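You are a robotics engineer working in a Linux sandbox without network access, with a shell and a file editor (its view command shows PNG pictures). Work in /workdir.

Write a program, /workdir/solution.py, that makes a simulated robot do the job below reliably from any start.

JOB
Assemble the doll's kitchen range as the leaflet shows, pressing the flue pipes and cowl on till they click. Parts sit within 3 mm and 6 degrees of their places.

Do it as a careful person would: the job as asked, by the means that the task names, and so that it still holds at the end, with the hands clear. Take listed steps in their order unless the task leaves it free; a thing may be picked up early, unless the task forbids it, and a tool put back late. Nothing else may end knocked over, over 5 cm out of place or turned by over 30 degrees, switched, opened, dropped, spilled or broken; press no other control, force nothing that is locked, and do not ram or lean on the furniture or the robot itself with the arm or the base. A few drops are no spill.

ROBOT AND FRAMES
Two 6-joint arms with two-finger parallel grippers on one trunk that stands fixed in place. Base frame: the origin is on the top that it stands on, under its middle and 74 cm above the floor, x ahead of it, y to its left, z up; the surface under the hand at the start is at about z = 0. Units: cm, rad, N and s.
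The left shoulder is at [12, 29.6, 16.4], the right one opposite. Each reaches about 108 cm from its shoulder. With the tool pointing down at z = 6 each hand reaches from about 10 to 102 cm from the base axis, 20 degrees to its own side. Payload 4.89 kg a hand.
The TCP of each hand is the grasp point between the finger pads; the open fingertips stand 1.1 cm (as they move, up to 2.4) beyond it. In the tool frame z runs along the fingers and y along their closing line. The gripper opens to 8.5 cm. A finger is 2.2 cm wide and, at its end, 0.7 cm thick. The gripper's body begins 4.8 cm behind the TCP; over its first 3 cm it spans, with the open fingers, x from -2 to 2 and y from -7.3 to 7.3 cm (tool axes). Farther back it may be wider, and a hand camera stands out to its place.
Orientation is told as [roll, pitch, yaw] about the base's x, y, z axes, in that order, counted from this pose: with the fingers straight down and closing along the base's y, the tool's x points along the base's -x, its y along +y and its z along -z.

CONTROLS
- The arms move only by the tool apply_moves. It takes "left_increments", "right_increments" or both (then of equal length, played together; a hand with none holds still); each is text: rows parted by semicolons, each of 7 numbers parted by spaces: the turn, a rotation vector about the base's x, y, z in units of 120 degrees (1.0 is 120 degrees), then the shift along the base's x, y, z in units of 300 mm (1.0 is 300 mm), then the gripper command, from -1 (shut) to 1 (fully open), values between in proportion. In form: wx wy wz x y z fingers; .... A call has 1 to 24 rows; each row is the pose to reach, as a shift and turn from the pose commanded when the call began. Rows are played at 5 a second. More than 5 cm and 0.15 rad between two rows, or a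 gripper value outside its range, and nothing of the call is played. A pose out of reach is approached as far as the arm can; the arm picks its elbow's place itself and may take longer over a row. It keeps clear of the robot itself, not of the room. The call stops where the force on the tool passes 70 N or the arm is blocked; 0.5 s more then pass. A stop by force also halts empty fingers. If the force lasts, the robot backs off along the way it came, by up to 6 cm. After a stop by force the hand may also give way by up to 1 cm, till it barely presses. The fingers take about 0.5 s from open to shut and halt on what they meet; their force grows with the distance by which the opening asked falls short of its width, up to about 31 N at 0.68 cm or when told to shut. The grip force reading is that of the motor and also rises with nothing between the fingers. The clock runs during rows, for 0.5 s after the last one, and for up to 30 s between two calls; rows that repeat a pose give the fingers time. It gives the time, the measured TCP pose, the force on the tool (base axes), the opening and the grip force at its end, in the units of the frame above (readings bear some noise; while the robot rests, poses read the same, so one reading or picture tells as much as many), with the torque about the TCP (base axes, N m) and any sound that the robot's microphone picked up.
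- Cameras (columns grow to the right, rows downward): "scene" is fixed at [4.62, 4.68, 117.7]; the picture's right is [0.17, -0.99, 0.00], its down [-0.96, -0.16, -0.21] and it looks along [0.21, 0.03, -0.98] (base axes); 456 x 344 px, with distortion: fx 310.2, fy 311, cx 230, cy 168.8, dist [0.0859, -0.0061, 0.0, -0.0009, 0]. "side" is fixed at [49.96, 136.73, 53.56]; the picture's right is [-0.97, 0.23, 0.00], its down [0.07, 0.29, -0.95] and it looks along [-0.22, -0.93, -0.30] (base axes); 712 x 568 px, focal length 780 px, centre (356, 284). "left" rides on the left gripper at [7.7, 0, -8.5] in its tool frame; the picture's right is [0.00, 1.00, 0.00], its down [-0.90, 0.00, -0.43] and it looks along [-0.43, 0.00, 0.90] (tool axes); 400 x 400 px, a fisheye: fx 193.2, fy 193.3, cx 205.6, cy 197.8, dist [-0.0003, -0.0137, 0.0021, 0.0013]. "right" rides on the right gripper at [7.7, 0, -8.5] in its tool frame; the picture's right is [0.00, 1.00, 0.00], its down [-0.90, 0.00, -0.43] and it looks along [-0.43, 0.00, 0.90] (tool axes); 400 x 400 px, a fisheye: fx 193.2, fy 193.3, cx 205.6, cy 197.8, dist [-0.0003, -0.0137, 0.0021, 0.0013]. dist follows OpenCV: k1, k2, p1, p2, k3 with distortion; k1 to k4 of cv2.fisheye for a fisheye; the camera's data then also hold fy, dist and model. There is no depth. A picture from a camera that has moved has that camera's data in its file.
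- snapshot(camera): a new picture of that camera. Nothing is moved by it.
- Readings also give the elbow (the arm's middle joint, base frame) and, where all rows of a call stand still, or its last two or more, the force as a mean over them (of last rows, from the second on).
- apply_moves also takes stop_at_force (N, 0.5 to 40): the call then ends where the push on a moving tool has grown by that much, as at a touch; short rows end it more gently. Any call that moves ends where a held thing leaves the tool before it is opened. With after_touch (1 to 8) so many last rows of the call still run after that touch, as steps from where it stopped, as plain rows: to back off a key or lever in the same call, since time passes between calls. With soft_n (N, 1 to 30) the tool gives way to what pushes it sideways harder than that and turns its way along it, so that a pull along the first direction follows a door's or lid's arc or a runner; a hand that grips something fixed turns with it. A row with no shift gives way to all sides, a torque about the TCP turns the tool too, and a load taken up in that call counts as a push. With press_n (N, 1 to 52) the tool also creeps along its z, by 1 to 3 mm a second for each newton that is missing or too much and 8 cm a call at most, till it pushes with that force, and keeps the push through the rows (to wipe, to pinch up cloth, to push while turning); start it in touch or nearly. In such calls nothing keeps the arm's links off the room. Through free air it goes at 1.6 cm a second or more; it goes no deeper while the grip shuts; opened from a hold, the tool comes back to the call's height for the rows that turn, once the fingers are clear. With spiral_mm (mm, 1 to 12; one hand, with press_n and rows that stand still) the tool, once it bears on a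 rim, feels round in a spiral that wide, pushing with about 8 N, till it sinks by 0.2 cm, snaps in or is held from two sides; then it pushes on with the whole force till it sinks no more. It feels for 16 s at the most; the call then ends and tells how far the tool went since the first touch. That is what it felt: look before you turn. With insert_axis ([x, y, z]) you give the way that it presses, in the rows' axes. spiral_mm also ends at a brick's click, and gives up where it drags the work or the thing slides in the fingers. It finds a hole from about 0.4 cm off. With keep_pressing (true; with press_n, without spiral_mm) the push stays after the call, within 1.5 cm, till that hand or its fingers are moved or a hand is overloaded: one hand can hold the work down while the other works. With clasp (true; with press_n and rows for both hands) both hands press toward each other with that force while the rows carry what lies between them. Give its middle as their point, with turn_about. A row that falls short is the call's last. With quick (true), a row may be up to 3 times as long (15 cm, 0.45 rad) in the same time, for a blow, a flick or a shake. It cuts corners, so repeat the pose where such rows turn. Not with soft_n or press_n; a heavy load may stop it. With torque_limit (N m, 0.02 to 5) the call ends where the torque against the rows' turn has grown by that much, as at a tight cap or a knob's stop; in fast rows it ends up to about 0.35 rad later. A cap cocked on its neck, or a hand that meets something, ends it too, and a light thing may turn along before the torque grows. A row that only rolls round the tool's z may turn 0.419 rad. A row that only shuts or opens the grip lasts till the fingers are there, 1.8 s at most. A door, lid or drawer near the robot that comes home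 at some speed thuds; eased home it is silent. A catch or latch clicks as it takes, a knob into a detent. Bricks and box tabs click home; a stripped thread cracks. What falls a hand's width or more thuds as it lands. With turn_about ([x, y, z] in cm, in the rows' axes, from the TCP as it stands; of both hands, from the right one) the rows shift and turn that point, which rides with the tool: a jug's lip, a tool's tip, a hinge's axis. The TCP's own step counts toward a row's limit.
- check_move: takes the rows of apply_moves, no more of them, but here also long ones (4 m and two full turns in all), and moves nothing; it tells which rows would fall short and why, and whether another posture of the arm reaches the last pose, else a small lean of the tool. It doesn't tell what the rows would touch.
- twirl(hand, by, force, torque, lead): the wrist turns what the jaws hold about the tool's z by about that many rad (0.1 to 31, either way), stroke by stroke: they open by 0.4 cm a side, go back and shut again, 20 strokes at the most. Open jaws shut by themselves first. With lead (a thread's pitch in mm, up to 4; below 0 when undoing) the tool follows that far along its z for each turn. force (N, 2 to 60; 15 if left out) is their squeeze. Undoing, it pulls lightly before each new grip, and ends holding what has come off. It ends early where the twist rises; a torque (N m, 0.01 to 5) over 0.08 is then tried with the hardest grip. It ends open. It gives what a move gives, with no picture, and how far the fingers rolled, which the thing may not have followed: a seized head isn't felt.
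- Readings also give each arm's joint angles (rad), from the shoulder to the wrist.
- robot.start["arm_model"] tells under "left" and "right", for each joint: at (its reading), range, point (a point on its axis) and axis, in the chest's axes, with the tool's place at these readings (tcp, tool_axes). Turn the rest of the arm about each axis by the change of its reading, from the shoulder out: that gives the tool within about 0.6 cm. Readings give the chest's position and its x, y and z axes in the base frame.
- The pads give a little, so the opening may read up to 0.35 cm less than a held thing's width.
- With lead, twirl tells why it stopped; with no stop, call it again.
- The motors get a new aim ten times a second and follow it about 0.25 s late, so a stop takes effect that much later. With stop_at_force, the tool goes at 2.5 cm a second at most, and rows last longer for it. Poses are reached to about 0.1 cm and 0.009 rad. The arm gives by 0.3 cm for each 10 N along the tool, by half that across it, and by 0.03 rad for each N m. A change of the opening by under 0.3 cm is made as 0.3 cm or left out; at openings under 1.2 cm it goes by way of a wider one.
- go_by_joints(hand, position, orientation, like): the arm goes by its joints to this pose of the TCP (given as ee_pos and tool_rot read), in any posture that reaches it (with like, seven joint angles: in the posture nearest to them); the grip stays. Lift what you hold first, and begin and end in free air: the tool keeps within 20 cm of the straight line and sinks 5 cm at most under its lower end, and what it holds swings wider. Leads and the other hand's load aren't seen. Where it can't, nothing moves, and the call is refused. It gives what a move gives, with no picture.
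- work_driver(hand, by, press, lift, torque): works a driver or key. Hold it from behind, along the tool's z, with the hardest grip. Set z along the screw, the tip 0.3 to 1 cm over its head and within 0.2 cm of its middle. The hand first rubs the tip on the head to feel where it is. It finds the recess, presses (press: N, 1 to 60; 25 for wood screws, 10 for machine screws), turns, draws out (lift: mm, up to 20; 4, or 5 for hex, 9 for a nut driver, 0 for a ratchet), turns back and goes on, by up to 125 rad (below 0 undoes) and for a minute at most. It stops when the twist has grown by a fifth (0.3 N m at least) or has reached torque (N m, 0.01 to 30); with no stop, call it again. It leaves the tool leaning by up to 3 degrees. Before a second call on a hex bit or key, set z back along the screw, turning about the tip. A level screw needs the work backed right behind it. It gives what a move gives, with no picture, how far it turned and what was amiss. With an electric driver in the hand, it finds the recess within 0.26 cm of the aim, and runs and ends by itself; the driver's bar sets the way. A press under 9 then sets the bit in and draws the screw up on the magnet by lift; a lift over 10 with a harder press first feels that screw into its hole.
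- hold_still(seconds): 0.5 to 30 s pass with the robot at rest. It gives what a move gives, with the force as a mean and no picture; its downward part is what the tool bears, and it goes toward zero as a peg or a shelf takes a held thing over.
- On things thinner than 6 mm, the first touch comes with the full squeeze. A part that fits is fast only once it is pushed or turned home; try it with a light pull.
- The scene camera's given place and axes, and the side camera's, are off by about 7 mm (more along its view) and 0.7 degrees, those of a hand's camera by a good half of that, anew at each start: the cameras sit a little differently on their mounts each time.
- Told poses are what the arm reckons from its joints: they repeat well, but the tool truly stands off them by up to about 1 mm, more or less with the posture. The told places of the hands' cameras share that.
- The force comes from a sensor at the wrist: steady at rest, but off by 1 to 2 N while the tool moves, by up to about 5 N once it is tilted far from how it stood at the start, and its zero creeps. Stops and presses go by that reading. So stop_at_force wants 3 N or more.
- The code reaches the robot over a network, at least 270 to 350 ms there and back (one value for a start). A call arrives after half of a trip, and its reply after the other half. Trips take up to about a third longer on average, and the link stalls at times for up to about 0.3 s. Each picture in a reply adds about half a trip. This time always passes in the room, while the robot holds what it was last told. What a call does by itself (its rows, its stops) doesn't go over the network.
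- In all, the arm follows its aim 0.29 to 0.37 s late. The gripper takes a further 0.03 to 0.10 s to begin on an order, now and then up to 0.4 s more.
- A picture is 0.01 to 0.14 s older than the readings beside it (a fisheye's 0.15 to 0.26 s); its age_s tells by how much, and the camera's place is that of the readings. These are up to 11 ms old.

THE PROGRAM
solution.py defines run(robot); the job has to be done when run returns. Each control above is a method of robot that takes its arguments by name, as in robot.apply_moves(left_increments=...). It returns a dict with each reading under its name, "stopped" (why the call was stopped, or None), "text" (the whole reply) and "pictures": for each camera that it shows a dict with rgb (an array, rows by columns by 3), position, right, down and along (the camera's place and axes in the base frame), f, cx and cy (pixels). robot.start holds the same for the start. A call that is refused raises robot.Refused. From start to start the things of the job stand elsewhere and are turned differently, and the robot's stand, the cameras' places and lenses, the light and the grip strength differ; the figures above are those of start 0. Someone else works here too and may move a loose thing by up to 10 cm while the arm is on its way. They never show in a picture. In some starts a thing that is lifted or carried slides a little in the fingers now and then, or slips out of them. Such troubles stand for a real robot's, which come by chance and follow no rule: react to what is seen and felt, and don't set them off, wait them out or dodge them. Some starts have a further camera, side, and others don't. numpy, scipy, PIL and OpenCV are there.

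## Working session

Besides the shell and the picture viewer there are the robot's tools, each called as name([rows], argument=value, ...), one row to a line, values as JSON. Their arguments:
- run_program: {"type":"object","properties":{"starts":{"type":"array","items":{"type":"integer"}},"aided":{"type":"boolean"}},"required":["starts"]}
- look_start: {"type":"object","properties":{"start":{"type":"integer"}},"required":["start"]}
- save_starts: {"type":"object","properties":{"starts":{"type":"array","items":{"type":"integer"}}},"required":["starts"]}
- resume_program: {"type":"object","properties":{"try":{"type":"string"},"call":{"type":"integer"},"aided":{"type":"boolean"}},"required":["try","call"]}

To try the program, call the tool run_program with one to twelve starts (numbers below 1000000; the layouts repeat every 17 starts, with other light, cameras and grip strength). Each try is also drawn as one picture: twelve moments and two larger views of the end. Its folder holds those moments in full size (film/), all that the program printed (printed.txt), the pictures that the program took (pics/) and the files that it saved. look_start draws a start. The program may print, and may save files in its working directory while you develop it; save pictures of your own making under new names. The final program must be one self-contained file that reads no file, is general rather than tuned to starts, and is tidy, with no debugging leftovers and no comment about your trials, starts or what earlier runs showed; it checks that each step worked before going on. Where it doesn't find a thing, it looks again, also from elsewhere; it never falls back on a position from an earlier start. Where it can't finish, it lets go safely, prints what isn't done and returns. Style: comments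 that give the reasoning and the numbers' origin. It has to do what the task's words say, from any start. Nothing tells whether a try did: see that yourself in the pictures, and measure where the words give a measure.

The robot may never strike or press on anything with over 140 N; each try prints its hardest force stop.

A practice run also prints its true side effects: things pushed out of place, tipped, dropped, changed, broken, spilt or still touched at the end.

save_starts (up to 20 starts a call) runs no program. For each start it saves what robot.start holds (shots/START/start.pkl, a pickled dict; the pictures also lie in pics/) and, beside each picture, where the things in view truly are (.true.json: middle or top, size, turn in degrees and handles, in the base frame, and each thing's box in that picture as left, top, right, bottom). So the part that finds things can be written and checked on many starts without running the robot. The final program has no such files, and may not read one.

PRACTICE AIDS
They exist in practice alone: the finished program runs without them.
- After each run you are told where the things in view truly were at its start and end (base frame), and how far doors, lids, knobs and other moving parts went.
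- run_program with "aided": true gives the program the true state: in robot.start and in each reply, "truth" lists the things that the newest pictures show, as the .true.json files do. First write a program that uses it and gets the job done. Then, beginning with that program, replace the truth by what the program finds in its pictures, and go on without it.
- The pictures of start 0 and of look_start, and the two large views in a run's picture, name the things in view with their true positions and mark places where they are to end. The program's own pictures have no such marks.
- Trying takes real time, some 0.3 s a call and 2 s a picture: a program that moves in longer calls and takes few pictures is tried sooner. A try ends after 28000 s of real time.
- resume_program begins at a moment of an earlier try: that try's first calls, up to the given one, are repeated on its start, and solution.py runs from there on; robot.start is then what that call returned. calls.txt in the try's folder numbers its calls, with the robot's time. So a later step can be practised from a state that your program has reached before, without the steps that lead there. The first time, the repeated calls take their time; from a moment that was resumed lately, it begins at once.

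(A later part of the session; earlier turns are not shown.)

```bash
cd /workdir; cat src/55_world.py src/60_sight.py
```

```text
# --------------------------------------------------------------------------
# What is known of where things are.
# --------------------------------------------------------------------------

@lru_cache(maxsize=None)
def hull_of(part):
    """A part's convex hull, about its middle of mass."""
    shape = part.shape
    cloud = np.random.default_rng(0).uniform(shape.low, shape.high, (20000, 3))
    return ConvexHull(shape.skin - cloud[shape.distance(cloud) < 0].mean(axis=0))


def mass_height(part, rotations):
    """How high a part's middle of mass is above a flat top, for rotations (..., 3, 3)."""
    hull = hull_of(part)
    return (-rotations[..., 2, :] @ hull.points[hull.vertices].T).max(axis=-1)


@lru_cache(maxsize=None)
def rests(part):
    """The ways in which a part can lie on a flat top, as rotations, upright first.
    It lies steadily where no tilt of 12 degrees would lower its middle."""
    tilts = np.array([about(about(Z, a) @ X, 12) for a in range(0, 360, 3)])
    found = []
    for *down, depth in sorted(hull_of(part).equations, key=lambda face: (face[2] > -0.999, -face[3])):
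        if any(np.dot(down, t[:3, :3] @ rest[2]) < -0.9 for rest in found for t in part.turns):
            continue
        if part.order == ROUND:
            down = (np.hypot(*down[:2]), 0, down[2])
        rest = swing(down, -Z)
        if mass_height(part, tilts @ rest).min() > -depth - 0.003:
            found.append(rest)
    return found


def tippings(part, rest):
    """Rotations from which a part that is let go falls back into a rest, with 15 degrees to spare."""
    for axis in (X, -X, Y, -Y):
        tipped = np.array([about(axis, a) @ rest for a in range(0, 95, 5)])
        highest = np.argmax(np.diff(mass_height(part, tipped), append=0) < 0)
        if highest > 5:
            yield tipped[highest - 3]


def headings(part, rest):
    """A rest turned about the vertical, in steps that move the part's rim by about a centimetre."""
    span = 360 / part.order if abs(rest[2, 2]) > 0.99 else 360
    return [about(Z, a) @ rest for a in np.linspace(0, span, int(span * part.shape.radius / 55) + 1, endpoint=False)]


class World:
    def __init__(self):
        self.board = None  # the range's pose at first; it gives the board, what is fixed on that, and the leaflet
        self.range = None  # its pose now: it stands loose, and a push can move it
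        self.loose = {}  # the parts that lie about, with their poses
        self.fitted = {}  # the parts in the range, with their poses in it
        self.met = set()  # the names of the parts that have been seen so far

    def fixed(self):
        furniture = [(shape, np.eye(4)) for shape in (TABLE, ROOM, MAST, *FEET)]
        if self.range is None:
            return furniture
        return (furniture + [(shape, self.board) for shape in (BOARD, LEAFLET, *FIXTURES)] + [(RANGE, self.range)]
                + [(part.shape, self.range @ at) for part, at in self.fitted.items()])

    def things(self, *but):
        """Everything but the given shapes."""
        things = self.fixed() + [(part.shape, at) for part, at in self.loose.items()]
        return [thing for thing in things if thing[0] not in but]

    def place_range(self, at):
        """Takes a measured pose of the range, less the tilt and height that are the arm's own error."""
        level = swing(at[:3, 2], Z) @ at[:3, :3]
        x, y, _ = apply(at, RANGE.centre) - level @ RANGE.centre
        self.range = pose([x, y, BOARD_TOP], level)

    def holder_of(self, part, at):
        """The holder in which a part stands at a pose, if any."""
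        foot = apply(inverse(self.board) @ at, part.shape.solids[0].at[:3, 3])
        return next((holder for holder in HOLDERS if part.is_door and abs(at[2, 0]) < 0.2
                     and np.all(np.abs(foot - holder.centre)[:2] < (0.5, 2))), None)

    def propped_poses(self, part):
        """A door that lies flat can't be taken by its faces. It can when it stands on the plinth on the
        side that is far from its knob, leaning by the knob on a side wall, its top beyond the wall's end."""
        if not part.is_door:
            return []
        knob_head = np.array(part.pinches[0].point)
        lean = np.degrees(np.arctan2(0.85, part.shape.high[1] - knob_head[1]))
        rotation = about(X, -lean) @ np.column_stack([-Y, -Z, X])
        skin = part.shape.skin @ rotation.T
        at = pose([2.35 - knob_head[2], -6.2 - skin[:, 1].max(), PLINTH - skin[:, 2].min()], rotation)
        return [self.range @ pose(rotation=about(Z, a)) @ at for a in (0, 180)]

    def is_propped(self, part, at):
        return any(np.all(np.less(gap(at, propped), (1, 12))) for propped in self.propped_poses(part))

    def way_out(self, part, at):
        """Up, and for a propped door also away from the range's corner."""
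        corner = np.sign(apply(inverse(self.range) @ at, part.shape.centre)) * (0.5, 0.5, 0)
        return unit(Z + self.is_propped(part, at) * self.range[:3, :3] @ corner)

    def ground(self, points):
        """Height of the table, the board, the plinth or the fitted hob under each point."""
        heights = np.zeros(len(points))
        if self.range is None:
            return heights
        tops = [(BOARD, self.board), (RANGE, self.range)] + [(p.shape, self.range @ at) for p, at in self.fitted.items() if p.name == "hob"]
        for shape, at in tops:
            box = shape.solids[0]
            local = apply(inverse(at @ box.at), points)
            heights[np.all(np.abs(local[:, :2]) < box.half[:2], axis=1) & (local[:, 2] > -4.5)] = (at @ box.at)[2, 3] + box.half[2]
        return heights

    def laid(self, shape, rotation, point):
        """The pose of a shape that is let down at a point until it touches."""
        at = pose(point - rotation @ shape.centre, rotation)
        skin = apply(at, shape.skin)
        return shifted(at, Z * (self.ground(skin * (1, 1, 0) + point[2] * Z) - skin[:, 2]).max())

    def tilts(self, shape, point, step):
        """A part that lies across the edge of the board or plinth may lean away from it."""
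        ring = np.array([about(Z, a) @ X for a in range(0, 360, 10)])
        heights = self.ground(point + shape.radius * ring)
        if not 0.5 < np.ptp(heights) < 3:
            return [np.eye(3)]
        return [about(cross(heights @ ring, Z), a) for a in range(0, 52, step)]

    def leanings(self, shape, rotation, point):
        """The tilts at which it lies lowest there, as poses."""
        poses = [self.laid(shape, tilt @ rotation, point) for tilt in self.tilts(shape, point, 2)]
        heights = np.array([apply(at, shape.centre)[2] for at in poses])
        return [poses[i] for i in np.flatnonzero(heights == ndimage.minimum_filter1d(heights, 9))]


# --------------------------------------------------------------------------
# Measuring: a shape's edges are drawn into the pictures, and its pose is
# moved until they lie on the edges that are seen there.
# --------------------------------------------------------------------------

def first_hits(things, eye, rays):
    """Depth and paint of the nearest thing along each unit ray."""
    depths, paints = np.full(len(rays), np.inf), np.full(len(rays), "", dtype="U8")
    for shape, at in things:
        ahead = apply(at, shape.centre) - eye
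        near = np.flatnonzero(ahead @ ahead - np.maximum(rays @ ahead, 0) ** 2 < shape.radius ** 2)
        if len(near):
            depth, member = shape.cast(apply(inverse(at), eye), rays[near] @ at[:3, :3])
            nearer = depth < depths[near]
            depths[near[nearer]], paints[near[nearer]] = depth[nearer], shape.paints[member[nearer]]
    return depths, paints


class Picture:
    """A new picture of a hand's camera, with the robot as it stood."""

    def __init__(self, arm):
        data = arm.robot.snapshot(camera=arm.name)["pictures"][arm.name]
        self.arm, self.tool = arm, arm.tool
        self.hand = hand_shape(round(arm.width, 1))
        self.robot = np.vstack([arm.balls(arm.tool, WIDE)[:32], arm.other.balls(arm.other.tool, WIDE), POLE[3:]])
        self.focal, self.centre = np.array([data["f"], data["fy"]]), np.array([data["cx"], data["cy"]])
        self.lens = [*np.array(data["dist"])[::-1], 1.0]
        self.image = cv2.GaussianBlur(data["rgb"].astype(np.float32), (0, 0), 0.6)
        self.grain = 1 + 3 * np.median(np.linalg.norm(np.diff(self.image[60:220, 80:320], axis=0), axis=2))
        self.paints = None  # worked out when parts are sought in it

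    @property
    def camera(self):
        return self.tool @ self.arm.mount

    @property
    def eye(self):
        return self.camera[:3, 3]

    def pixels(self, points):
        local = apply(inverse(self.camera), points)
        radius = np.maximum(np.hypot(local[..., 0], local[..., 1]), 1e-9)
        off_axis = np.arctan2(radius, local[..., 2])
        scale = off_axis * np.polyval(self.lens, off_axis ** 2) / radius
        return local[..., :2] * scale[..., None] * self.focal + self.centre

    def rays(self, pixels):
        flat = (pixels - self.centre) / self.focal
        off_axis = radius = np.maximum(np.linalg.norm(flat, axis=1), 1e-9)
        for _ in range(3):
            off_axis = radius / np.polyval(self.lens, off_axis ** 2)
        return np.column_stack([flat * (np.sin(off_axis) / radius)[:, None], np.cos(off_axis)]) @ self.camera[:3, :3].T

    def in_field(self, pixels):
        """Within the lens's circle, and above the rows that the hand's body fills."""
        return (np.linalg.norm(pixels - self.centre, axis=-1) < 200) & np.all((pixels > 4) & (pixels < [395, 330]), axis=-1)

    def behind_arms(self, rays, depths):
        ahead = self.robot[:, :3] - self.eye
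        along = rays @ ahead.T
        return np.any((along > 0) & (along < depths[:, None])
                      & ((ahead ** 2).sum(axis=1) - along ** 2 < self.robot[:, 3] ** 2), axis=1)

    def shows(self, point, things):
        rays, depths = unit([point - self.eye]), np.array([np.linalg.norm(point - self.eye)])
        return (self.in_field(self.pixels(point)) and not self.behind_arms(rays, depths)[0]
                and first_hits([*things, (self.hand, self.tool)], self.eye, rays)[0][0] > depths[0] - 1)

    def outline(self, shape, at, things):
        """The edge points that should be seen: where they are, the step of one pixel
        across each edge, and how plain it is: 0 a crease, 1 a change of paint, 2 the silhouette."""
        points, tangents = shape.edges(apply(inverse(at), self.eye))
        kept = np.abs(shape.distance(points)) < 0.02
        points, tangents = apply(at, points[kept]), tangents[kept] @ at[:3, :3].T
        depths = np.linalg.norm(points - self.eye, axis=1)
        rays = (points - self.eye) / depths[:, None]
        across = np.cross(rays, tangents)
        kept = (self.in_field(self.pixels(points)) & (np.linalg.norm(across, axis=1) > 0.25)
                & (first_hits([(shape, at)], self.eye, rays)[0] > depths - 0.03) & ~self.behind_arms(rays, depths))
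        points, depths = points[kept], depths[kept]
        steps = unit(across[kept]) * (depths / self.focal[0])[:, None]
        # Within 2.5 pixels of something in front, that thing's edge would be taken for this one.
        kept, sides = np.ones(len(points), bool), []
        for sign in (-1, 1):
            kept &= first_hits(things, self.eye, unit(points + 2.5 * sign * steps - self.eye))[0] > depths - 0.25
            kept &= first_hits([(self.hand, self.tool)], self.eye, unit(points + 3 * sign * steps - self.eye))[0] > 50
            eye, rays = apply(inverse(at), self.eye), unit(points + 0.6 * sign * steps - self.eye) @ at[:3, :3]
            depth, member = shape.cast(eye, rays)
            paint, depth = np.where(np.isfinite(depth), shape.paints[member], ""), np.minimum(depth, 100)
            sides.append((paint, depth, shape.normals(eye + rays * depth[:, None], member)))
        (paint_a, depth_a, normal_a), (paint_b, depth_b, normal_b) = sides
        plain = (paint_a != paint_b) * (1 + ((paint_a == "") | (paint_b == "")))
        creased = (paint_a != "") & (((normal_a * normal_b).sum(axis=1) < 0.8) | (np.abs(depth_a - depth_b) > 0.5))
        kept &= (plain > 0) | creased
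        return points[kept], steps[kept], plain[kept]

    def edges_beside(self, points, steps, reach):
        """For each point, how many steps off the likeliest edge lies, and how sure that edge is (0 to 1)."""
        pixels = self.pixels(points)
        across = self.pixels(points + steps) - pixels
        offsets = np.arange(-reach - 1, reach + 1.01, 0.5)
        line = pixels[:, None] + offsets[:, None] * across[:, None]
        profile = sum(cv2.remap(self.image, (line + aside * across[:, None, ::-1] * [1, -1]).astype(np.float32),
                                None, cv2.INTER_CUBIC) for aside in (-1.2, 0, 1.2)) / 3
        slope = np.linalg.norm(profile[:, 2:] - profile[:, :-2], axis=2)
        before, here, after = slope[:, :-2], slope[:, 1:-1], slope[:, 2:]
        merit = (here >= np.maximum(before, after)) * here ** 0.7 * np.exp(-0.5 * (offsets[2:-2] / (0.6 * reach)) ** 2)
        best = np.arange(len(points)), merit.argmax(axis=1)
        before, here, after = before[best], here[best], after[best]
        peak = 0.25 * np.clip((before - after) / np.minimum(before - 2 * here + after, -1e-6), -1, 1)
        return offsets[2:-2][best[1]] + peak, (merit[best] > 0) * here ** 2 / (here ** 2 + self.grain ** 2)


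def leeway(shifts, degrees, axes=np.eye(3), pivot=(0, 0, 0)):
    """What is known of a pose beforehand, as weights: it is so many cm and degrees
    off along these axes, and turns about a pivot that is given from its middle."""
    spreads = np.concatenate([np.ones(3) * shifts, np.ones(3) * np.radians(degrees)])
    frame = np.block([[axes, 0 * axes], [np.cross(pivot, axes.T).T, axes]])
    return frame @ np.diag(spreads ** -2.0) @ frame.T


# Told poses are off by up to 1 mm with the posture, so no one picture counts for more than this.
POSTURE = np.linalg.inv(leeway(0.03, 0.15))


def fit(shape, guess, known, pictures, things, reaches=(4, 3, 2, 2), calibrate=None):
    """The pose that matches the pictures' edges, and the share of its outline that is found
    there. With an arm to calibrate, the place of that arm's camera is fitted along with it."""
    at, found, prior = guess, [], np.zeros((12, 12))
    prior[:6, :6], prior[6:, 6:] = known, leeway(0.4, 0.6) if calibrate else leeway(1e-4, 1e-4)
    for reach in reaches:
        centre, found, views = apply(at, shape.centre), [], []
        for picture in pictures:
            points, steps, plain = picture.outline(shape, at, things)
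            if np.count_nonzero(plain) < 5:
                continue
            misses, sure = picture.edges_beside(points, steps, reach)
            found.append((sure * np.exp(-0.5 * misses ** 2))[plain > 0])
            normals, axes = steps / (steps ** 2).sum(axis=1)[:, None], picture.tool[:3, :3]
            lever = np.cross(axes.T, centre - picture.eye).T
            # Faint edges count once the plain ones are close.
            views.append((np.hstack([normals, np.cross(points - centre, normals)]), misses,
                          sure * (plain >= min(2, reach - 3)),
                          np.hstack([np.eye(6), -np.block([[axes, lever], [0 * axes, axes]])])))
        back = np.concatenate([twist(at, guess, shape.centre),
                               twist(calibrate.mount, MOUNT, np.zeros(3)) if calibrate else np.zeros(6)])
        change = np.zeros(12)
        for width in (2 * reach, reach, 0.6 * reach - 0.5, 0.6 * reach - 0.5):
            weights, pull = prior.copy(), prior @ back
            for slopes, misses, sure, chain in views:
                # Edges are good to 0.3 pixels, and about three neighbours share their error.
                trust = sure / (3 * 0.3 ** 2) / (1 + ((misses - slopes @ chain @ change) / width) ** 2) ** 2
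                own = slopes.T @ (slopes * trust[:, None])
                softened = chain.T @ np.linalg.inv(np.eye(6) + own @ POSTURE)
                weights += softened @ own @ chain
                pull += softened @ slopes.T @ (trust * misses)
            change = np.linalg.solve(weights, pull)
        at = twisted(at, change[:6], shape.centre)
        if calibrate:
            calibrate.mount = twisted(calibrate.mount, change[6:], np.zeros(3))
    return at, float(np.concatenate(found).mean()) if found else 0.0
```

```bash
cd /workdir; cat src/65_find.py
```

```text
# --------------------------------------------------------------------------
# Finding: each pixel is likened to the kit's paints, and drawings of a part,
# in every way that it can lie, are matched to the patches of its paint.
# --------------------------------------------------------------------------

# Mean and spread of each paint's tone, beside that of the table in the same
# light: the logarithms of brightness, of red over blue and of green over both.
TONES = {"table": ((0, 0, 0), (0.07, 0.02, 0.01)), "board": ((-0.23, 0.2, 0.04), (0.08, 0.02, 0.01)),
         "black": ((-1, -0.08, -0.02), (0.27, 0.07, 0.02)), "coal": ((-1.25, 0.15, -0.07), (0.27, 0.18, 0.04)),
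         "silver": ((-0.2, -0.07, -0.01), (0.4, 0.06, 0.02)), "loaf": ((-0.46, 0.85, 0.08), (0.12, 0.1, 0.03)),
         "cream": ((0.02, 0.09, 0.03), (0.15, 0.04, 0.015)), "brass": ((-0.75, 1, 0.28), (0.35, 0.33, 0.1)),
         "copper": ((-0.7, 0.85, -0.05), (0.55, 0.35, 0.05)), "blue": ((-0.66, -0.64, 0), (0.25, 0.17, 0.03)),
         "lining": ((-1, 1.1, -0.08), (0.7, 0.45, 0.07)),
         "green": ((-1.3, -0.12, 0.3), (0.5, 0.1, 0.1)), "slate": ((-0.7, -0.03, -0.02), (0.25, 0.1, 0.03))}
PAINTS = list(TONES)[2:]
GROUNDS = {"table": 3, "board": 3, "slate": 3, "black": 10}  # what parts may lie on, and how much likelier it is than a part
ANY, SEEN = len(PAINTS), len(PAINTS) + 1  # two more layers of a picture's paints
EDGES_ALONE = 0.13  # edges alone agree more easily than edges and paints, by about so much
SEARCHED = ((-6, 54), (-58, 58))  # the table between the robot's bases, the leaflet and its edges


def tone_of(colours):
    return np.log(colours + 8) @ np.float32([[1 / 3, 1, -0.5], [1 / 3, 0, 1], [1 / 3, -1, -0.5]])


def local_median(tone, counted, window):
    """The other pixels are set to the lowest and the highest value in turn, which doesn't sway it."""
    scale, level = np.float32([80, 200, 400]), np.median(tone[counted | ~counted.any()], axis=0)
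    others = (np.cumsum(~counted).reshape(400, 400, 1) % 2) * 255
    coded = np.clip(np.where(counted[..., None], (tone - level) * scale + 128.5, others), 0, 255)
    return (cv2.medianBlur(np.uint8(coded), window) - np.float32(128)) / scale + level


def tones(picture, world):
    """The picture's tones with the light taken out, and masks of where each kind of bare ground would be seen."""
    pixels = np.stack(np.meshgrid(*[np.arange(0.5, 400, 2)] * 2), axis=-1).reshape(-1, 2)
    rays = picture.rays(pixels)
    depths, paints = first_hits([*world.fixed(), (picture.hand, picture.tool)], picture.eye, rays)
    paints[~picture.in_field(pixels) | picture.behind_arms(rays, depths)] = ""
    if world.range is None:
        paints[paints == "table"] = "board"
    masks = {ground: cv2.resize(np.uint8(paints == ground).reshape(200, 200), (400, 400), interpolation=cv2.INTER_NEAREST)
             for ground in GROUNDS}
    tone = tone_of(picture.image)
    light = tone - masks["board"][..., None] * np.float32(TONES["board"][0])
    pale = cv2.erode(masks["table"] + masks["board"], np.ones((5, 5))) > 0
    rough = local_median(light, pale, 201)
    if world.range is not None:
        # Then over 10 cm, with dark pixels counted a quarter: the hob would fill most of that.
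        counted = pale & ((light - rough)[..., 0] > -0.4) | pale & (np.arange(400) % 4 == 0)
        rough = local_median(light, counted, int(5 * picture.focal[0] / (picture.eye[2] + 2)) * 2 + 1)
    return tone - rough, masks


def paint_layers(picture, world):
    """For each pixel how like each paint it is, how unlike the ground, and whether it is seen."""
    if picture.paints is None:
        tone, masks = tones(picture, world)

        def density(mean, spread):
            return (1 + (((tone - np.float32(mean)) / np.float32(spread)) ** 2).sum(axis=-1) / 6) ** -4.5 / np.prod(spread)

        ground = 1e-9
        for name, mask in masks.items():
            mean, spread = TONES[name]
            shadow = density(np.add(mean, (-0.3, 0, 0)), np.multiply(spread, (2, 1.5, 1.5)))
            ground = ground + cv2.dilate(mask, np.ones((5, 5))) * GROUNDS[name] * (density(mean, spread) + shadow / 6)
        each = np.dstack([density(*TONES[paint]) for paint in PAINTS])
        best = each.max(axis=-1, keepdims=True)
        painted = best / (best + ground[..., None])
        layers = np.dstack([painted * np.sqrt(each / best), painted, np.ones((400, 400))])
        picture.paints = np.uint8(255 * layers * cv2.erode(sum(masks.values()), np.ones((5, 5)))[..., None])
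    return picture.paints


def layers_at(picture, world, points):
    column, row = np.moveaxis(np.clip(picture.pixels(points).round().astype(int), 0, 399), -1, 0)
    return paint_layers(picture, world)[row, column].astype(np.float32) / 255


class Patch:
    """The paints about a point of a picture, on a grid that suits a shape's size."""

    def __init__(self, picture, world, shape, middle, slide):
        self.shape, self.eye, self.slide = shape, picture.eye, slide
        cells = np.stack(np.meshgrid(*[np.arange(-18 - slide, 19 + slide)] * 2), axis=-1)
        self.grid = middle + (shape.radius + 0.4) / 17 * cells @ swing(Z, middle - self.eye)[:, :2].T
        self.layers = layers_at(picture, world, self.grid)
        self.rays = unit(self.grid[slide:slide + 37, slide:slide + 37].reshape(-1, 3) - self.eye)

    def match(self, at):
        """Slides a drawing of the shape over the patch. Gives the best share of pixels that agree,
        among those in the drawing and the painted ones just outside it, and where that is."""
        paints = first_hits([(self.shape, at)], self.eye, self.rays)[1].reshape(37, 37)

        def overlap(layer, mask):
            return cv2.matchTemplate(np.ascontiguousarray(self.layers[..., layer]), np.float32(mask), cv2.TM_CCORR)

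        inside = paints != ""
        filled = ndimage.binary_fill_holes(inside)
        ring = ndimage.binary_dilation(filled, iterations=3) & ~filled
        agree = sum(overlap(PAINTS.index(paint), paints == paint) for paint in np.unique(paints[inside]))
        share = agree / (0.7 * overlap(SEEN, inside) + 0.3 * inside.sum() + overlap(ANY, ring) + 1)
        row, column = np.unravel_index(share.argmax(), share.shape)
        return share.max(), self.grid[row + 18, column + 18]


def sighted(world, shape, rotation, eye, point):
    """The pose of a shape that lies on the line of sight through a point."""
    for _ in range(2):
        at = world.laid(shape, rotation, point)
        point = eye + (point - eye) * (apply(at, shape.centre)[2] - eye[2]) / (point[2] - eye[2])
    return world.laid(shape, rotation, point)


def showing(pictures, point, things):
    """The pictures that show a point, the nearest first."""
    pictures = [p for p in pictures if np.linalg.norm(p.eye - point) < 42 and p.shows(point, things)]
    return sorted(pictures, key=lambda p: np.linalg.norm(p.eye - point))


def paint_map(pictures, world):
    """The paints as from above, just over the board or the fitted hob, at 0.4 cm a cell; near pictures count most."""
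    grid = np.stack(np.meshgrid(*(np.arange(*span, 0.4) for span in SEARCHED), [1.6], indexing="ij"), axis=-1)[:, :, 0]
    over_hob = world.ground(grid.reshape(-1, 3) + HOB_TOP * Z).reshape(grid.shape[:2]) > HOB_TOP
    grid[over_hob] += HOB_TOP * Z
    total = sum(layers_at(p, world, grid) * (30 / np.linalg.norm(grid - p.eye, axis=-1, keepdims=True)) ** 10
                for p in pictures)
    return grid, total / (total[..., SEEN:] + 0.02)


def spots(shape, grid, layers):
    """Where there are patches of a shape's main paint that have about its size."""
    paint = layers[..., PAINTS.index(shape.paints[0])]
    heat = ndimage.gaussian_filter(paint, shape.radius) - 0.7 * ndimage.gaussian_filter(paint, 2.5 * shape.radius)
    peaks = (heat == ndimage.maximum_filter(heat, 7)) & (heat > 0.2 * heat.max()) & (heat > 0.02)
    return grid[peaks][np.argsort(-heat[peaks])[:12]]


def settle(part, guess, pictures, world, reaches=(4, 3, 2, 2)):
    """Fits a loose part. Where that comes near to a way in which it can lie, it does lie so."""
    things, part = world.things(part.shape), part.plain
    shape = part.shape
    at, found = fit(shape, guess, leeway((0.5, 0.5, 0.15), (6, 6, 15)), pictures, things, reaches)
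    lying = []
    for rest in rests(part):
        down = min(((at @ spin)[:3, :3] @ -rest[2] for spin in part.turns), key=lambda d: d[2])
        if down[2] < -0.5:
            lying += world.leanings(shape, swing(down, -Z) @ at[:3, :3], apply(at, shape.centre))
    guess = min(lying, key=lambda p: gap(p, at)[1], default=None)
    if guess is None or gap(guess, at)[1] > 35:
        return at, found
    slack = 0.5 if len(world.tilts(shape, apply(at, shape.centre), 30)) == 1 else 2
    snapped = fit(shape, guess, leeway((0.3, 0.3, 0.04), (slack, slack, 8)), pictures, things, (3, 2))
    return snapped if snapped[1] > found - 0.1 else (at, found)


def rolled(kettle, at, pictures, things):
    """The kettle is nearly a ball, so only its bow and spout tell how it is turned: of all
    rotations, it has the one that puts the bow on thin dark lines and the spout on blue."""
    belly, radius = 1.35 * Z, 1.65
    bow, spout = (np.vstack([apply(rod.at, spread(rod.half[2], 0.25)[:, None] * Z) for rod in kettle.wires if rod.paint == paint])
                  for paint in ("black", "blue"))

    def scores(middle, rotations):
        total = np.zeros(len(rotations))
        for picture in pictures:
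            tone, ahead = tone_of(picture.image), middle - picture.eye
            size = int(0.45 * picture.focal[0] / np.linalg.norm(ahead)) * 2 + 1
            column, row = np.clip(picture.pixels(middle), size, 399 - size).astype(int)
            dark = cv2.morphologyEx(tone[..., 0], cv2.MORPH_BLACKHAT, np.ones((size, size))) / 0.3
            blue = 1.3 - (tone[..., 1] - np.median(tone[row - size:row + size, column - size:column + size, 1])) / 0.35
            for marks, layer in ((bow, dark), (spout, blue)):
                points = middle + (marks - belly) @ rotations.transpose(0, 2, 1)
                seen = np.linalg.norm(np.cross(unit(points - picture.eye), ahead), axis=-1) > radius
                seen |= ((points - middle) @ ahead < 0) & (marks is bow)
                layer = ndimage.gaussian_filter(np.clip(layer, 0, 1), 1)
                total += (seen * (ndimage.map_coordinates(layer, picture.pixels(points).T[::-1], order=1).T - 0.25)).mean(axis=1)
        return total

    middle, results = apply(at, belly), []
    rotations = Rotation.from_quat(np.random.default_rng(0).normal(size=(30000, 4))).as_matrix()  # about 7 degrees apart
    score = scores(middle, rotations)
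    for _ in range(3):
        best = rotations[score.argmax()]
        score[np.einsum("nij,ij->n", rotations, best) > 1 + 2 * np.cos(np.radians(22))] = -np.inf
        results.append(fit(kettle.figure(at), pose(middle - best @ belly, best), leeway((0.2, 0.2, 0.1), 6), pictures, things)[0])
    return max(results, key=lambda result: scores(apply(result, belly), result[None, :3, :3])[0])


def spun(part, at, pictures, things):
    """Turns a round part about its axis to where its wires stand out most from what lies beside them."""
    if not part.wires or not pictures:
        return at
    if part.glossy:
        return rolled(part, at, pictures, things)
    marks = np.vstack([apply(rod.at, spread(rod.half[2], 0.1)[:, None] * Z) for rod in part.wires])
    spins = [pose(rotation=about(Z, a)) for a in range(360)]
    points, score = np.array([apply(at @ spin, marks) for spin in spins]), np.zeros(len(spins))
    for picture in pictures:
        away = (points - picture.eye).reshape(-1, 3)
        front = first_hits([(part.plain.shape, at), (picture.hand, picture.tool)], picture.eye, unit(away))[0]
        seen = (front > np.linalg.norm(away, axis=1)).reshape(len(spins), -1)
        tone = tone_of(cv2.remap(picture.image, np.float32(picture.pixels(points)), None, cv2.INTER_LINEAR))
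        odd = (tone - ndimage.median_filter(tone, (51, 1, 1), mode="wrap")) / (0.1, 0.1, 0.02)
        score += (np.minimum(np.linalg.norm(odd, axis=2), 4) * seen).sum(axis=1) / np.linalg.norm(away[0]) ** 2
    return at @ spins[ndimage.gaussian_filter1d(score, 2, mode="wrap").argmax()]


def creases_found(shape, at, pictures, things):
    found = []
    for picture in pictures:
        points, steps, plain = picture.outline(shape, at, things)
        if np.count_nonzero(plain == 0):
            misses, sure = picture.edges_beside(points[plain == 0], steps[plain == 0], 2)
            found += list(sure * np.exp(-0.5 * misses ** 2))
    return np.mean(found) if found else 1.0


def merit(part, at, found, pictures, world):
    """How well a pose explains the pictures' paints and edges, from 0 to 1. Some
    parts look much the same upside down, and few do lie so: that counts for less."""
    shape = part.plain.shape
    paint = np.mean([Patch(p, world, shape, apply(at, shape.centre), 1).match(at)[0] for p in pictures])
    usual = at[2, 2] > 0.6 or part.is_door or "pipe" in part.name
    if usual and part.name == "ash pan":  # only the creases of its hollow tell its top from its bottom
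        paint *= min(1, creases_found(shape, at, pictures, world.things(shape)) / 0.55)
    skin = apply(at, shape.skin)
    lies = abs((skin[:, 2] - world.ground(skin)).min()) < 0.3
    return paint * (0.3 + 0.7 * found) * (1 if usual else 0.85) * (1 if lies else 0.75)


def recognise(part, point, pictures, world):
    """The merit and pose of a part, if it is the thing that lies at about this point."""
    plain, shape, pictures = part.plain, part.plain.shape, showing(pictures, point, world.fixed())[:3]
    if not pictures:
        return 0.0, None
    patch, tries = Patch(pictures[0], world, shape, point, 12), []
    for rest, tilt in itertools.product(rests(plain), world.tilts(shape, point, 14)):
        matches = [(*patch.match(sighted(world, shape, tilt @ rotation, patch.eye, point)), tilt @ rotation)
                   for rotation in headings(plain, rest)]
        shares = np.array([match[0] for match in matches])
        peaks = np.flatnonzero(shares == ndimage.maximum_filter1d(shares, 3, mode="wrap"))
        tries += [(*matches[i], rest is rests(plain)[0]) for i in peaks[np.argsort(-shares[peaks])[:4]]]
    tries.sort(key=lambda t: -t[0])
    results = [(0.0, None)]
    for share, where, rotation, _ in [t for t in tries if t[3]][:2] + [t for t in tries if not t[3]][:4]:
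        if share > max(0.2, 0.7 * tries[0][0]):
            at, found = settle(part, sighted(world, shape, rotation, patch.eye, where), pictures, world)
            results.append((merit(part, at, found, pictures, world), at))
    return max(results, key=lambda r: r[0])


def find_range(pictures):
    """The range's rough pose: it is the only green thing on the table, and it faces the robot."""
    world = World()
    grid, layers = paint_map(pictures, world)
    heat = ndimage.gaussian_filter(layers[..., PAINTS.index("green")], 10)
    point = grid.reshape(-1, 3)[heat.argmax()]
    picture = min(pictures, key=lambda p: np.linalg.norm(p.eye - point))
    height = BOARD_TOP + RANGE.centre[2]

    def at_height(p):
        return picture.eye + (p - picture.eye) * (height - picture.eye[2]) / (p[2] - picture.eye[2])

    def standing(p, yaw):
        return pose(at_height(p) - about(Z, yaw) @ RANGE.centre, about(Z, yaw))

    patch = Patch(picture, world, RANGE, at_height(point), 12)
    share, where, yaw = max(((*patch.match(standing(point, yaw)), yaw) for yaw in range(-40, 41, 5)), key=lambda t: t[0])
    for p in pictures:
        p.paints = None  # they were worked out without the board
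    return standing(where, yaw) if share > 0.4 else None


def in_holder(part, guess, pictures, world, least_yellow):
    """The merit and pose of a door, if it stands at about this pose or the other way round. Its faces
    then look like the board, so its edges tell, and the yellow of its knob which way it faces."""
    shape, middle = part.shape, apply(guess, part.shape.solids[0].at[:3, 3])
    views = showing(pictures, middle + Z, world.fixed())[:4]

    def yellowness(at):
        spot, total = apply(at, part.pinches[0].point), 0
        for p in views:
            if shape.paints[shape.cast(apply(inverse(at), p.eye), unit([spot - p.eye]) @ at[:3, :3])[1][0]] == "brass":
                ring = np.array([swing(Z, spot - p.eye) @ about(Z, a) @ X for a in range(0, 360, 45)])
                pixels = np.float32(p.pixels(spot + np.array([0.2 * ring, 0.9 * ring])))
                inner, outer = tone_of(cv2.remap(p.image, pixels, None, cv2.INTER_LINEAR)) @ (0, 1, 3)
                total += np.percentile(inner, 75) - np.median(outer) - 0.25
        return total

    guess = max(guess, turned(guess, about(Z, 180), middle), key=yellowness)
    at, found = fit(shape, guess, leeway((0.1, 0.2, 0.03), (0.5, 1.5, 0.7)), views, world.things(shape), (3, 3, 2, 2))
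    return (found - EDGES_ALONE, at) if views and yellowness(at) > least_yellow else (0.0, None)


def identify(parts, pictures, world):
    """Enters the parts that the pictures show. Parts of one paint can pass
    for each other, so the places are shared out for the best sum of merits."""
    grid, layers = paint_map(pictures, world)
    places, claims = [], {}
    for row, part in enumerate(parts):
        results = [recognise(part, point, pictures, world) for point in spots(part.shape, grid, layers)]
        results += [in_holder(part, world.board @ pose(holder.centre * (1, 1, 0)), pictures, world, 0.2)
                    for holder, slot in HOLDERS.items() if part.is_door and 0 < slot - 2 * part.shape.high[1] < 0.5]
        for score, at in results:
            if score > 0.2:
                middle = apply(at, part.shape.centre)
                column = next((i for i, p in enumerate(places) if np.linalg.norm(p - middle) < 1.6), len(places))
                places[column:column + 1] = [middle]
                claims[row, column] = max(claims.get((row, column), (0, None)), (score, at), key=lambda r: r[0])
    merits = np.array([[claims.get((row, column), [0])[0] for column in range(len(places))] for row in range(len(parts))])
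    for row, column in sorted(zip(*linear_sum_assignment(-merits ** 2)), key=lambda pair: -merits[pair]):
        others = [(part.shape, at) for part, at in world.loose.items()]
        if merits[row, column] and distances(others, places[column][None], 2)[0] > 0.9:
            world.loose[parts[row]] = claims[row, column][1]
            world.met.add(parts[row].name)
```

```bash
cd /workdir; cat src/70_plan.py
```

```text
# --------------------------------------------------------------------------
# Planning: a grasp has to suit both the place where a part lies and the place
# where it goes. Where none does, the part is put down and taken anew.
# --------------------------------------------------------------------------

HOVER = 4.0  # the hand stops so far above a grasp to look
GAPE = 0.6  # the jaws open by so much to let go


class Grasp:
    """The tool's pose in a part's frame."""

    def __init__(self, part, pinch, lean, flip, bite):
        depth, aside, cost = bite
        y, z = flip * pinch.axis, about(pinch.axis, lean) @ (X if pinch.axis[2] else -Z)
        x = cross(y, z)
        self.part, self.pinch, self.cost = part, pinch, pinch.cost + cost
        self.tool = pose(pinch.point + z * (depth - finger_tip(pinch.width)) + x * aside, np.column_stack([x, y, z]))
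        self.tips = np.array([(1.1 * s, (pinch.width / 2 + 0.68) * t, finger_tip(pinch.width), 1) for s in (-1, 1) for t in (-1, 1)])
        self.opening = max(pinch.width + GAPE, 1.3)  # under 1.2 cm the jaws would go by way of a wider one

    def hand(self, wider):
        return hand_shape(round(self.pinch.width + wider, 1))

    @cached_property
    def fits(self):
        return (is_clear([(self.part.plain.shape, np.eye(4))], self.hand(0.25), self.tool, 0.04)
                and is_clear([(self.part.shape, np.eye(4))], self.hand(self.pinch.room), self.tool, 0.1))


@lru_cache(maxsize=None)
def grasps(part):
    return [Grasp(part, pinch, lean, flip, bite) for pinch in part.pinches
            for lean, flip, bite in itertools.product(range(0, 360, 15), (1, -1), BITES)]


def way_back(tool, out=Z):
    """The open hand comes and goes as nearly along a direction as its pads let it."""
    return unit(out - (out @ tool[:3, 1]) * tool[:3, 1])


class Berth:
    """A place where a part is taken or left: a pose on the ground, or else its seat."""

    def __init__(self, part, world, at=None):
        self.part, self.world, self.at = part, world, at
        self.out = Z if at is None else world.way_out(part, at)
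        # What is measured along with the part may come nearer than what is known from other pictures.
        things = world.things(part.shape)
        apart = [other.shape for other in world.loose] + [s for s in FIXTURES if at is None or s is not world.holder_of(part, at)]
        self.fixed, self.loose = ([thing for thing in things if (thing[0] in apart) == loose] for loose in (False, True))
        self.walls = [thing for thing in things if thing[0] is RANGE and at is not None]
        self.flue = [(other.shape, world.range @ place) for other, place in world.fitted.items() if other.clicks]
        self.poses, self.lean, self.is_roomy, self.turn_for = map(
            lru_cache(maxsize=None), (self.poses, self.lean, self.is_roomy, self.turn_for))

    def poses(self, pinch):
        """The part's pose in each of the turns that make no difference to it."""
        at = self.world.range @ self.part.let_go(pinch) if self.at is None else self.at
        return at @ np.array(self.part.turns)

    def lean(self, grasp):
        """The cost of the tool's lean in each of them, if the wrist and the fingertips
        are above the ground. It costs more where the flue would be in the camera's way."""
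        tools = self.poses(grasp.pinch) @ grasp.tool
        degrees = np.degrees(np.arccos(np.clip(-tools[:, 2, 2], -1, 1)))
        possible = degrees < 62 if self.at is not None else (degrees < 50) & (grasp.pinch.short < self.part.travel)
        if possible.any():
            tips = (grasp.tips @ tools.transpose(0, 2, 1))[..., :3].reshape(-1, 3)
            possible &= (tips[:, 2] - self.world.ground(tips)).reshape(len(tools), -1).min(axis=1) > 0.08
        cost = np.where(possible, (degrees / 35) ** 2, np.inf)
        if possible.any() and self.flue and not self.part.clicks:
            middle, eyes = apply(self.poses(grasp.pinch)[0], self.part.shape.centre), (tools @ MOUNT)[:, :3, 3] + 2 * Z
            sights = middle + np.linspace(0.2, 1, 12)[:, None, None] * (eyes - middle)
            cost += 2 * (1.5 - distances(self.flue, sights.reshape(-1, 3), 1.5).reshape(12, -1).min(axis=0))
        return cost

    def ways(self, grasp, tool):
        """The ways of the open and the shut hand, as offsets from a pose."""
        out, travel = self.out, HOVER
        if self.at is None:
            out, travel = self.world.range[:3, :3] @ self.part.out, self.part.travel - grasp.pinch.short + self.part.lead
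        return np.outer((0, 0.6, 1.5, HOVER), way_back(tool, self.out)), np.outer((0, 0.3, 0.6, 1), travel * out)

    def is_roomy(self, grasp, index):
        at = self.poses(grasp.pinch)[index]
        tool = at @ grasp.tool
        wider = grasp.opening - grasp.pinch.width if self.at is None else grasp.pinch.room
        for way, hand, own in zip(self.ways(grasp, tool), (grasp.hand(wider), grasp.hand(0)), ([(self.part.plain.shape, at)], [])):
            for offset in way:
                if not all(is_clear(things, hand, shifted(tool, offset), margin)
                           for things, margin in ((self.fixed, 0.08), (self.loose, 0.3), (self.walls, 0.15), (own, 0.08))):
                    return False
        return True

    def turn_for(self, arm, grasp):
        """The turn of the part in which an arm can best use a grasp here, or None: its
        pose, and how much more it costs than the grasp's cheapest turn."""
        options, poses = [], self.poses(grasp.pinch)
        for index in np.flatnonzero(np.isfinite(self.lean(grasp))):
            q = arm.kinematics.solve(poses[index] @ grasp.tool, 0.15)
            if q is not None:
                options.append((self.lean(grasp)[index] + abs(q[4] - np.pi / 2) + 0.1 * abs(q[5] - arm.joints[5]), index))
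        for _, index in sorted(options):
            tool = poses[index] @ grasp.tool
            ends = [tool] + [shifted(tool, way[-1]) for way in self.ways(grasp, tool)]
            if (grasp.fits and self.is_roomy(grasp, index)
                    and all(can_stand(arm, end, WIDE, self.fixed + self.loose) for end in ends)):
                return poses[index], self.lean(grasp)[index] - self.lean(grasp).min()
        return None


@dataclass
class Move:
    arm: Arm
    grasp: Grasp
    start: np.ndarray  # the part's pose where it is taken
    end: np.ndarray  # and where it is left, in the range's frame
    final: bool
    cost: float
    held: np.ndarray = None  # its pose in the tool frame when it was gripped

    def check_grip(self):
        if self.arm.width < max(0.12, self.grasp.pinch.width - 0.6):
            raise Trouble(f"the {self.grasp.part.name} has slipped out")

    def fit_held(self, picture, things):
        """The held part's pose, and the share of its outline that is found. It may swing about
        the pads' closing line, and a round one may have been turned about its axis as they shut."""
        part, guess = self.grasp.part, self.arm.tool @ self.held
        shape = part.figure(guess)
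        lever = guess[:3, :3] @ (self.grasp.pinch.point - shape.centre)
        known = leeway((0.05, 0.02, 0.05), (0.3, 1.5, 5 if part.glossy else 0.3), self.arm.tool[:3, :3], lever)
        return fit(shape, guess, known, [picture], things, (4, 3, 2, 2) if part.glossy else (3, 2, 2))


def transfer(a, b, arms, shunned=()):
    """The cheapest move between two berths. The first arm is preferred, as
    it is out already, and so are grasps and arms that haven't been tried."""
    usable = [grasp for grasp in grasps(a.part) if np.isfinite(a.lean(grasp).min())]
    options = [(grasp.cost + a.lean(grasp).min() + b.lean(grasp).min() + 0.4 * rank + 1.5 * shunned.count(grasp) + 0.3 * shunned.count(arm), arm, grasp)
               for grasp in usable for rank, arm in enumerate(arms)]
    best = None
    for least, arm, grasp in sorted(options, key=lambda option: option[0]):
        if least >= (best.cost - 0.5 if best else np.inf):  # a slightly cheaper one isn't worth the search
            break
        if b.turn_for(arm, grasp) and a.turn_for(arm, grasp):
            (start, more), (end, further) = a.turn_for(arm, grasp), b.turn_for(arm, grasp)
            if best is None or least + more + further < best.cost:
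                best = Move(arm, grasp, start, inverse(b.world.range) @ end, b.at is None, least + more + further)
    return best


def walls_for(part, world):
    return [thing for thing in world.things(part.shape) if thing[0] not in (BOARD, TABLE)]


def free_spots(part, world):
    """The roomiest places on the board behind the range, where both arms reach from all sides."""
    points = apply(world.board, [(x, y, 1) for x in range(9, 19) for y in range(-20, 21)])
    space = distances(walls_for(part, world), points, 12) - 0.08 * np.abs(points[:, 1])
    best = points[space.argmax()]
    return [best, points[np.argmax(space - 20 * (np.linalg.norm(points - best, axis=1) < 8))]]


def plan_move(part, world, arms, shunned=()):
    """The next move of a part on its way to its seat, or None where it can't be taken."""
    here, seat = Berth(part, world, world.loose[part]), Berth(part, world)
    move = transfer(here, seat, arms, shunned)
    if move or not transfer(here, here, arms):
        return move
    # A stop is a pose in which the part stays, with the poses from which it may be let fall into that.
    stops = [(Berth(part, world, at), []) for at in world.propped_poses(part) if is_clear(here.loose, part.shape, at, 0.5)]
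    for spot, rest in itertools.product(free_spots(part, world), rests(part.plain)):
        for heading in (about(Z, a) for a in range(0, 360 // part.order if abs(rest[2, 2]) > 0.99 else 360, 45)):
            stops.append((Berth(part, world, world.laid(part.shape, heading @ rest, spot)),
                          [world.laid(part.shape, heading @ tipped, spot) for tipped in tippings(part.plain, rest)]))
    goals = [seat]
    for _ in range(3):  # backwards from the seat, by one more stop each time
        nearer, routes = [], []
        for stop, falls in stops:
            onward = next(filter(None, (transfer(stop, goal, arms) for goal in goals)), None) if len(routes) < 3 else None
            if onward:
                nearer.append((stop, falls))
                move = transfer(here, stop, arms, shunned)
                routes += [(move.cost + onward.cost, move)] if move else []
        if routes:
            return min(routes, key=lambda route: route[0])[1]
        falling = [Berth(part, world, at) for _, falls in nearer for at in falls]
        move = next(filter(None, (transfer(here, fall, arms, shunned) for fall in falling)), None)
        if move:
            return move
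        goals = [stop for stop, _ in nearer][:10] + falling[:10]
        stops = [each for each in stops if all(each[0] is not stop for stop, _ in nearer)]
    return None


def shoves(part, world, arms):
    """Ways to push a part that can't be taken to where it has more room, the best first:
    the arm, the pose of its shut fingers behind the part, and their shift from there."""
    at, shape, walls = world.loose[part], part.plain.shape, walls_for(part, world)
    middle, skin, first = apply(at, shape.centre), apply(at, shape.skin), room(walls, shape, at, 0.5)
    hand, options = hand_shape(0.0), []
    for bearing in range(0, 360, 15):
        way = about(Z, bearing) @ X
        for distance in np.arange(0.5, 6.1, 0.5):
            if (room(walls, shape, shifted(at, distance * way), 0.5) < first - 0.1
                    or np.any(world.ground(skin + distance * way) > np.maximum(skin[:, 2], world.ground(skin)) + 0.2)):
                break
            if distance in (2, 4, 6):
                options.append((0.1 * distance - distances(walls, (middle + distance * way)[None], 12)[0], bearing, distance))
    leans = [np.eye(3)] + [about(about(Z, a) @ X, b) for b in (25, 45) for a in range(0, 360, 45)]
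    for (_, bearing, distance), lean, roll in itertools.product(sorted(options), leans, (90, -90, 0, 180)):
        way, axes = about(Z, bearing) @ X, lean @ about(Z, bearing + roll) @ DOWN
        tips = np.array([(1.1 * s, 0.68 * t, finger_tip(0)) for s in (-1, 1) for t in (-1, 1)]) @ axes.T
        for behind in np.arange(1.5, shape.radius + 3, 0.4):
            foot = (middle - behind * way - tips.mean(axis=0)) * (1, 1, 0)
            ground = max(world.ground(foot + tips * (1, 1, 0) + s * way + middle[2] * Z).max() for s in (0, distance + 1))
            tool = pose(foot + (ground + 0.2 - tips[:, 2].min()) * Z, axes)
            if all(is_clear([(shape, at)], hand, shifted(tool, up * Z), 0.3) for up in (0, 1.5)):
                break
        ends = [shifted(tool, offset) for offset in (HOVER * Z, 1.5 * Z, *np.outer((0, 0.3, 0.6, 1), (distance + 0.5) * way))]
        if all(is_clear(walls, hand, end, 0.2) for end in ends):
            yield from ((arm, tool, (distance + 0.5) * way) for arm in arms
                        if all(can_stand(arm, end, 0, world.things()) for end in ends[::5]))
```

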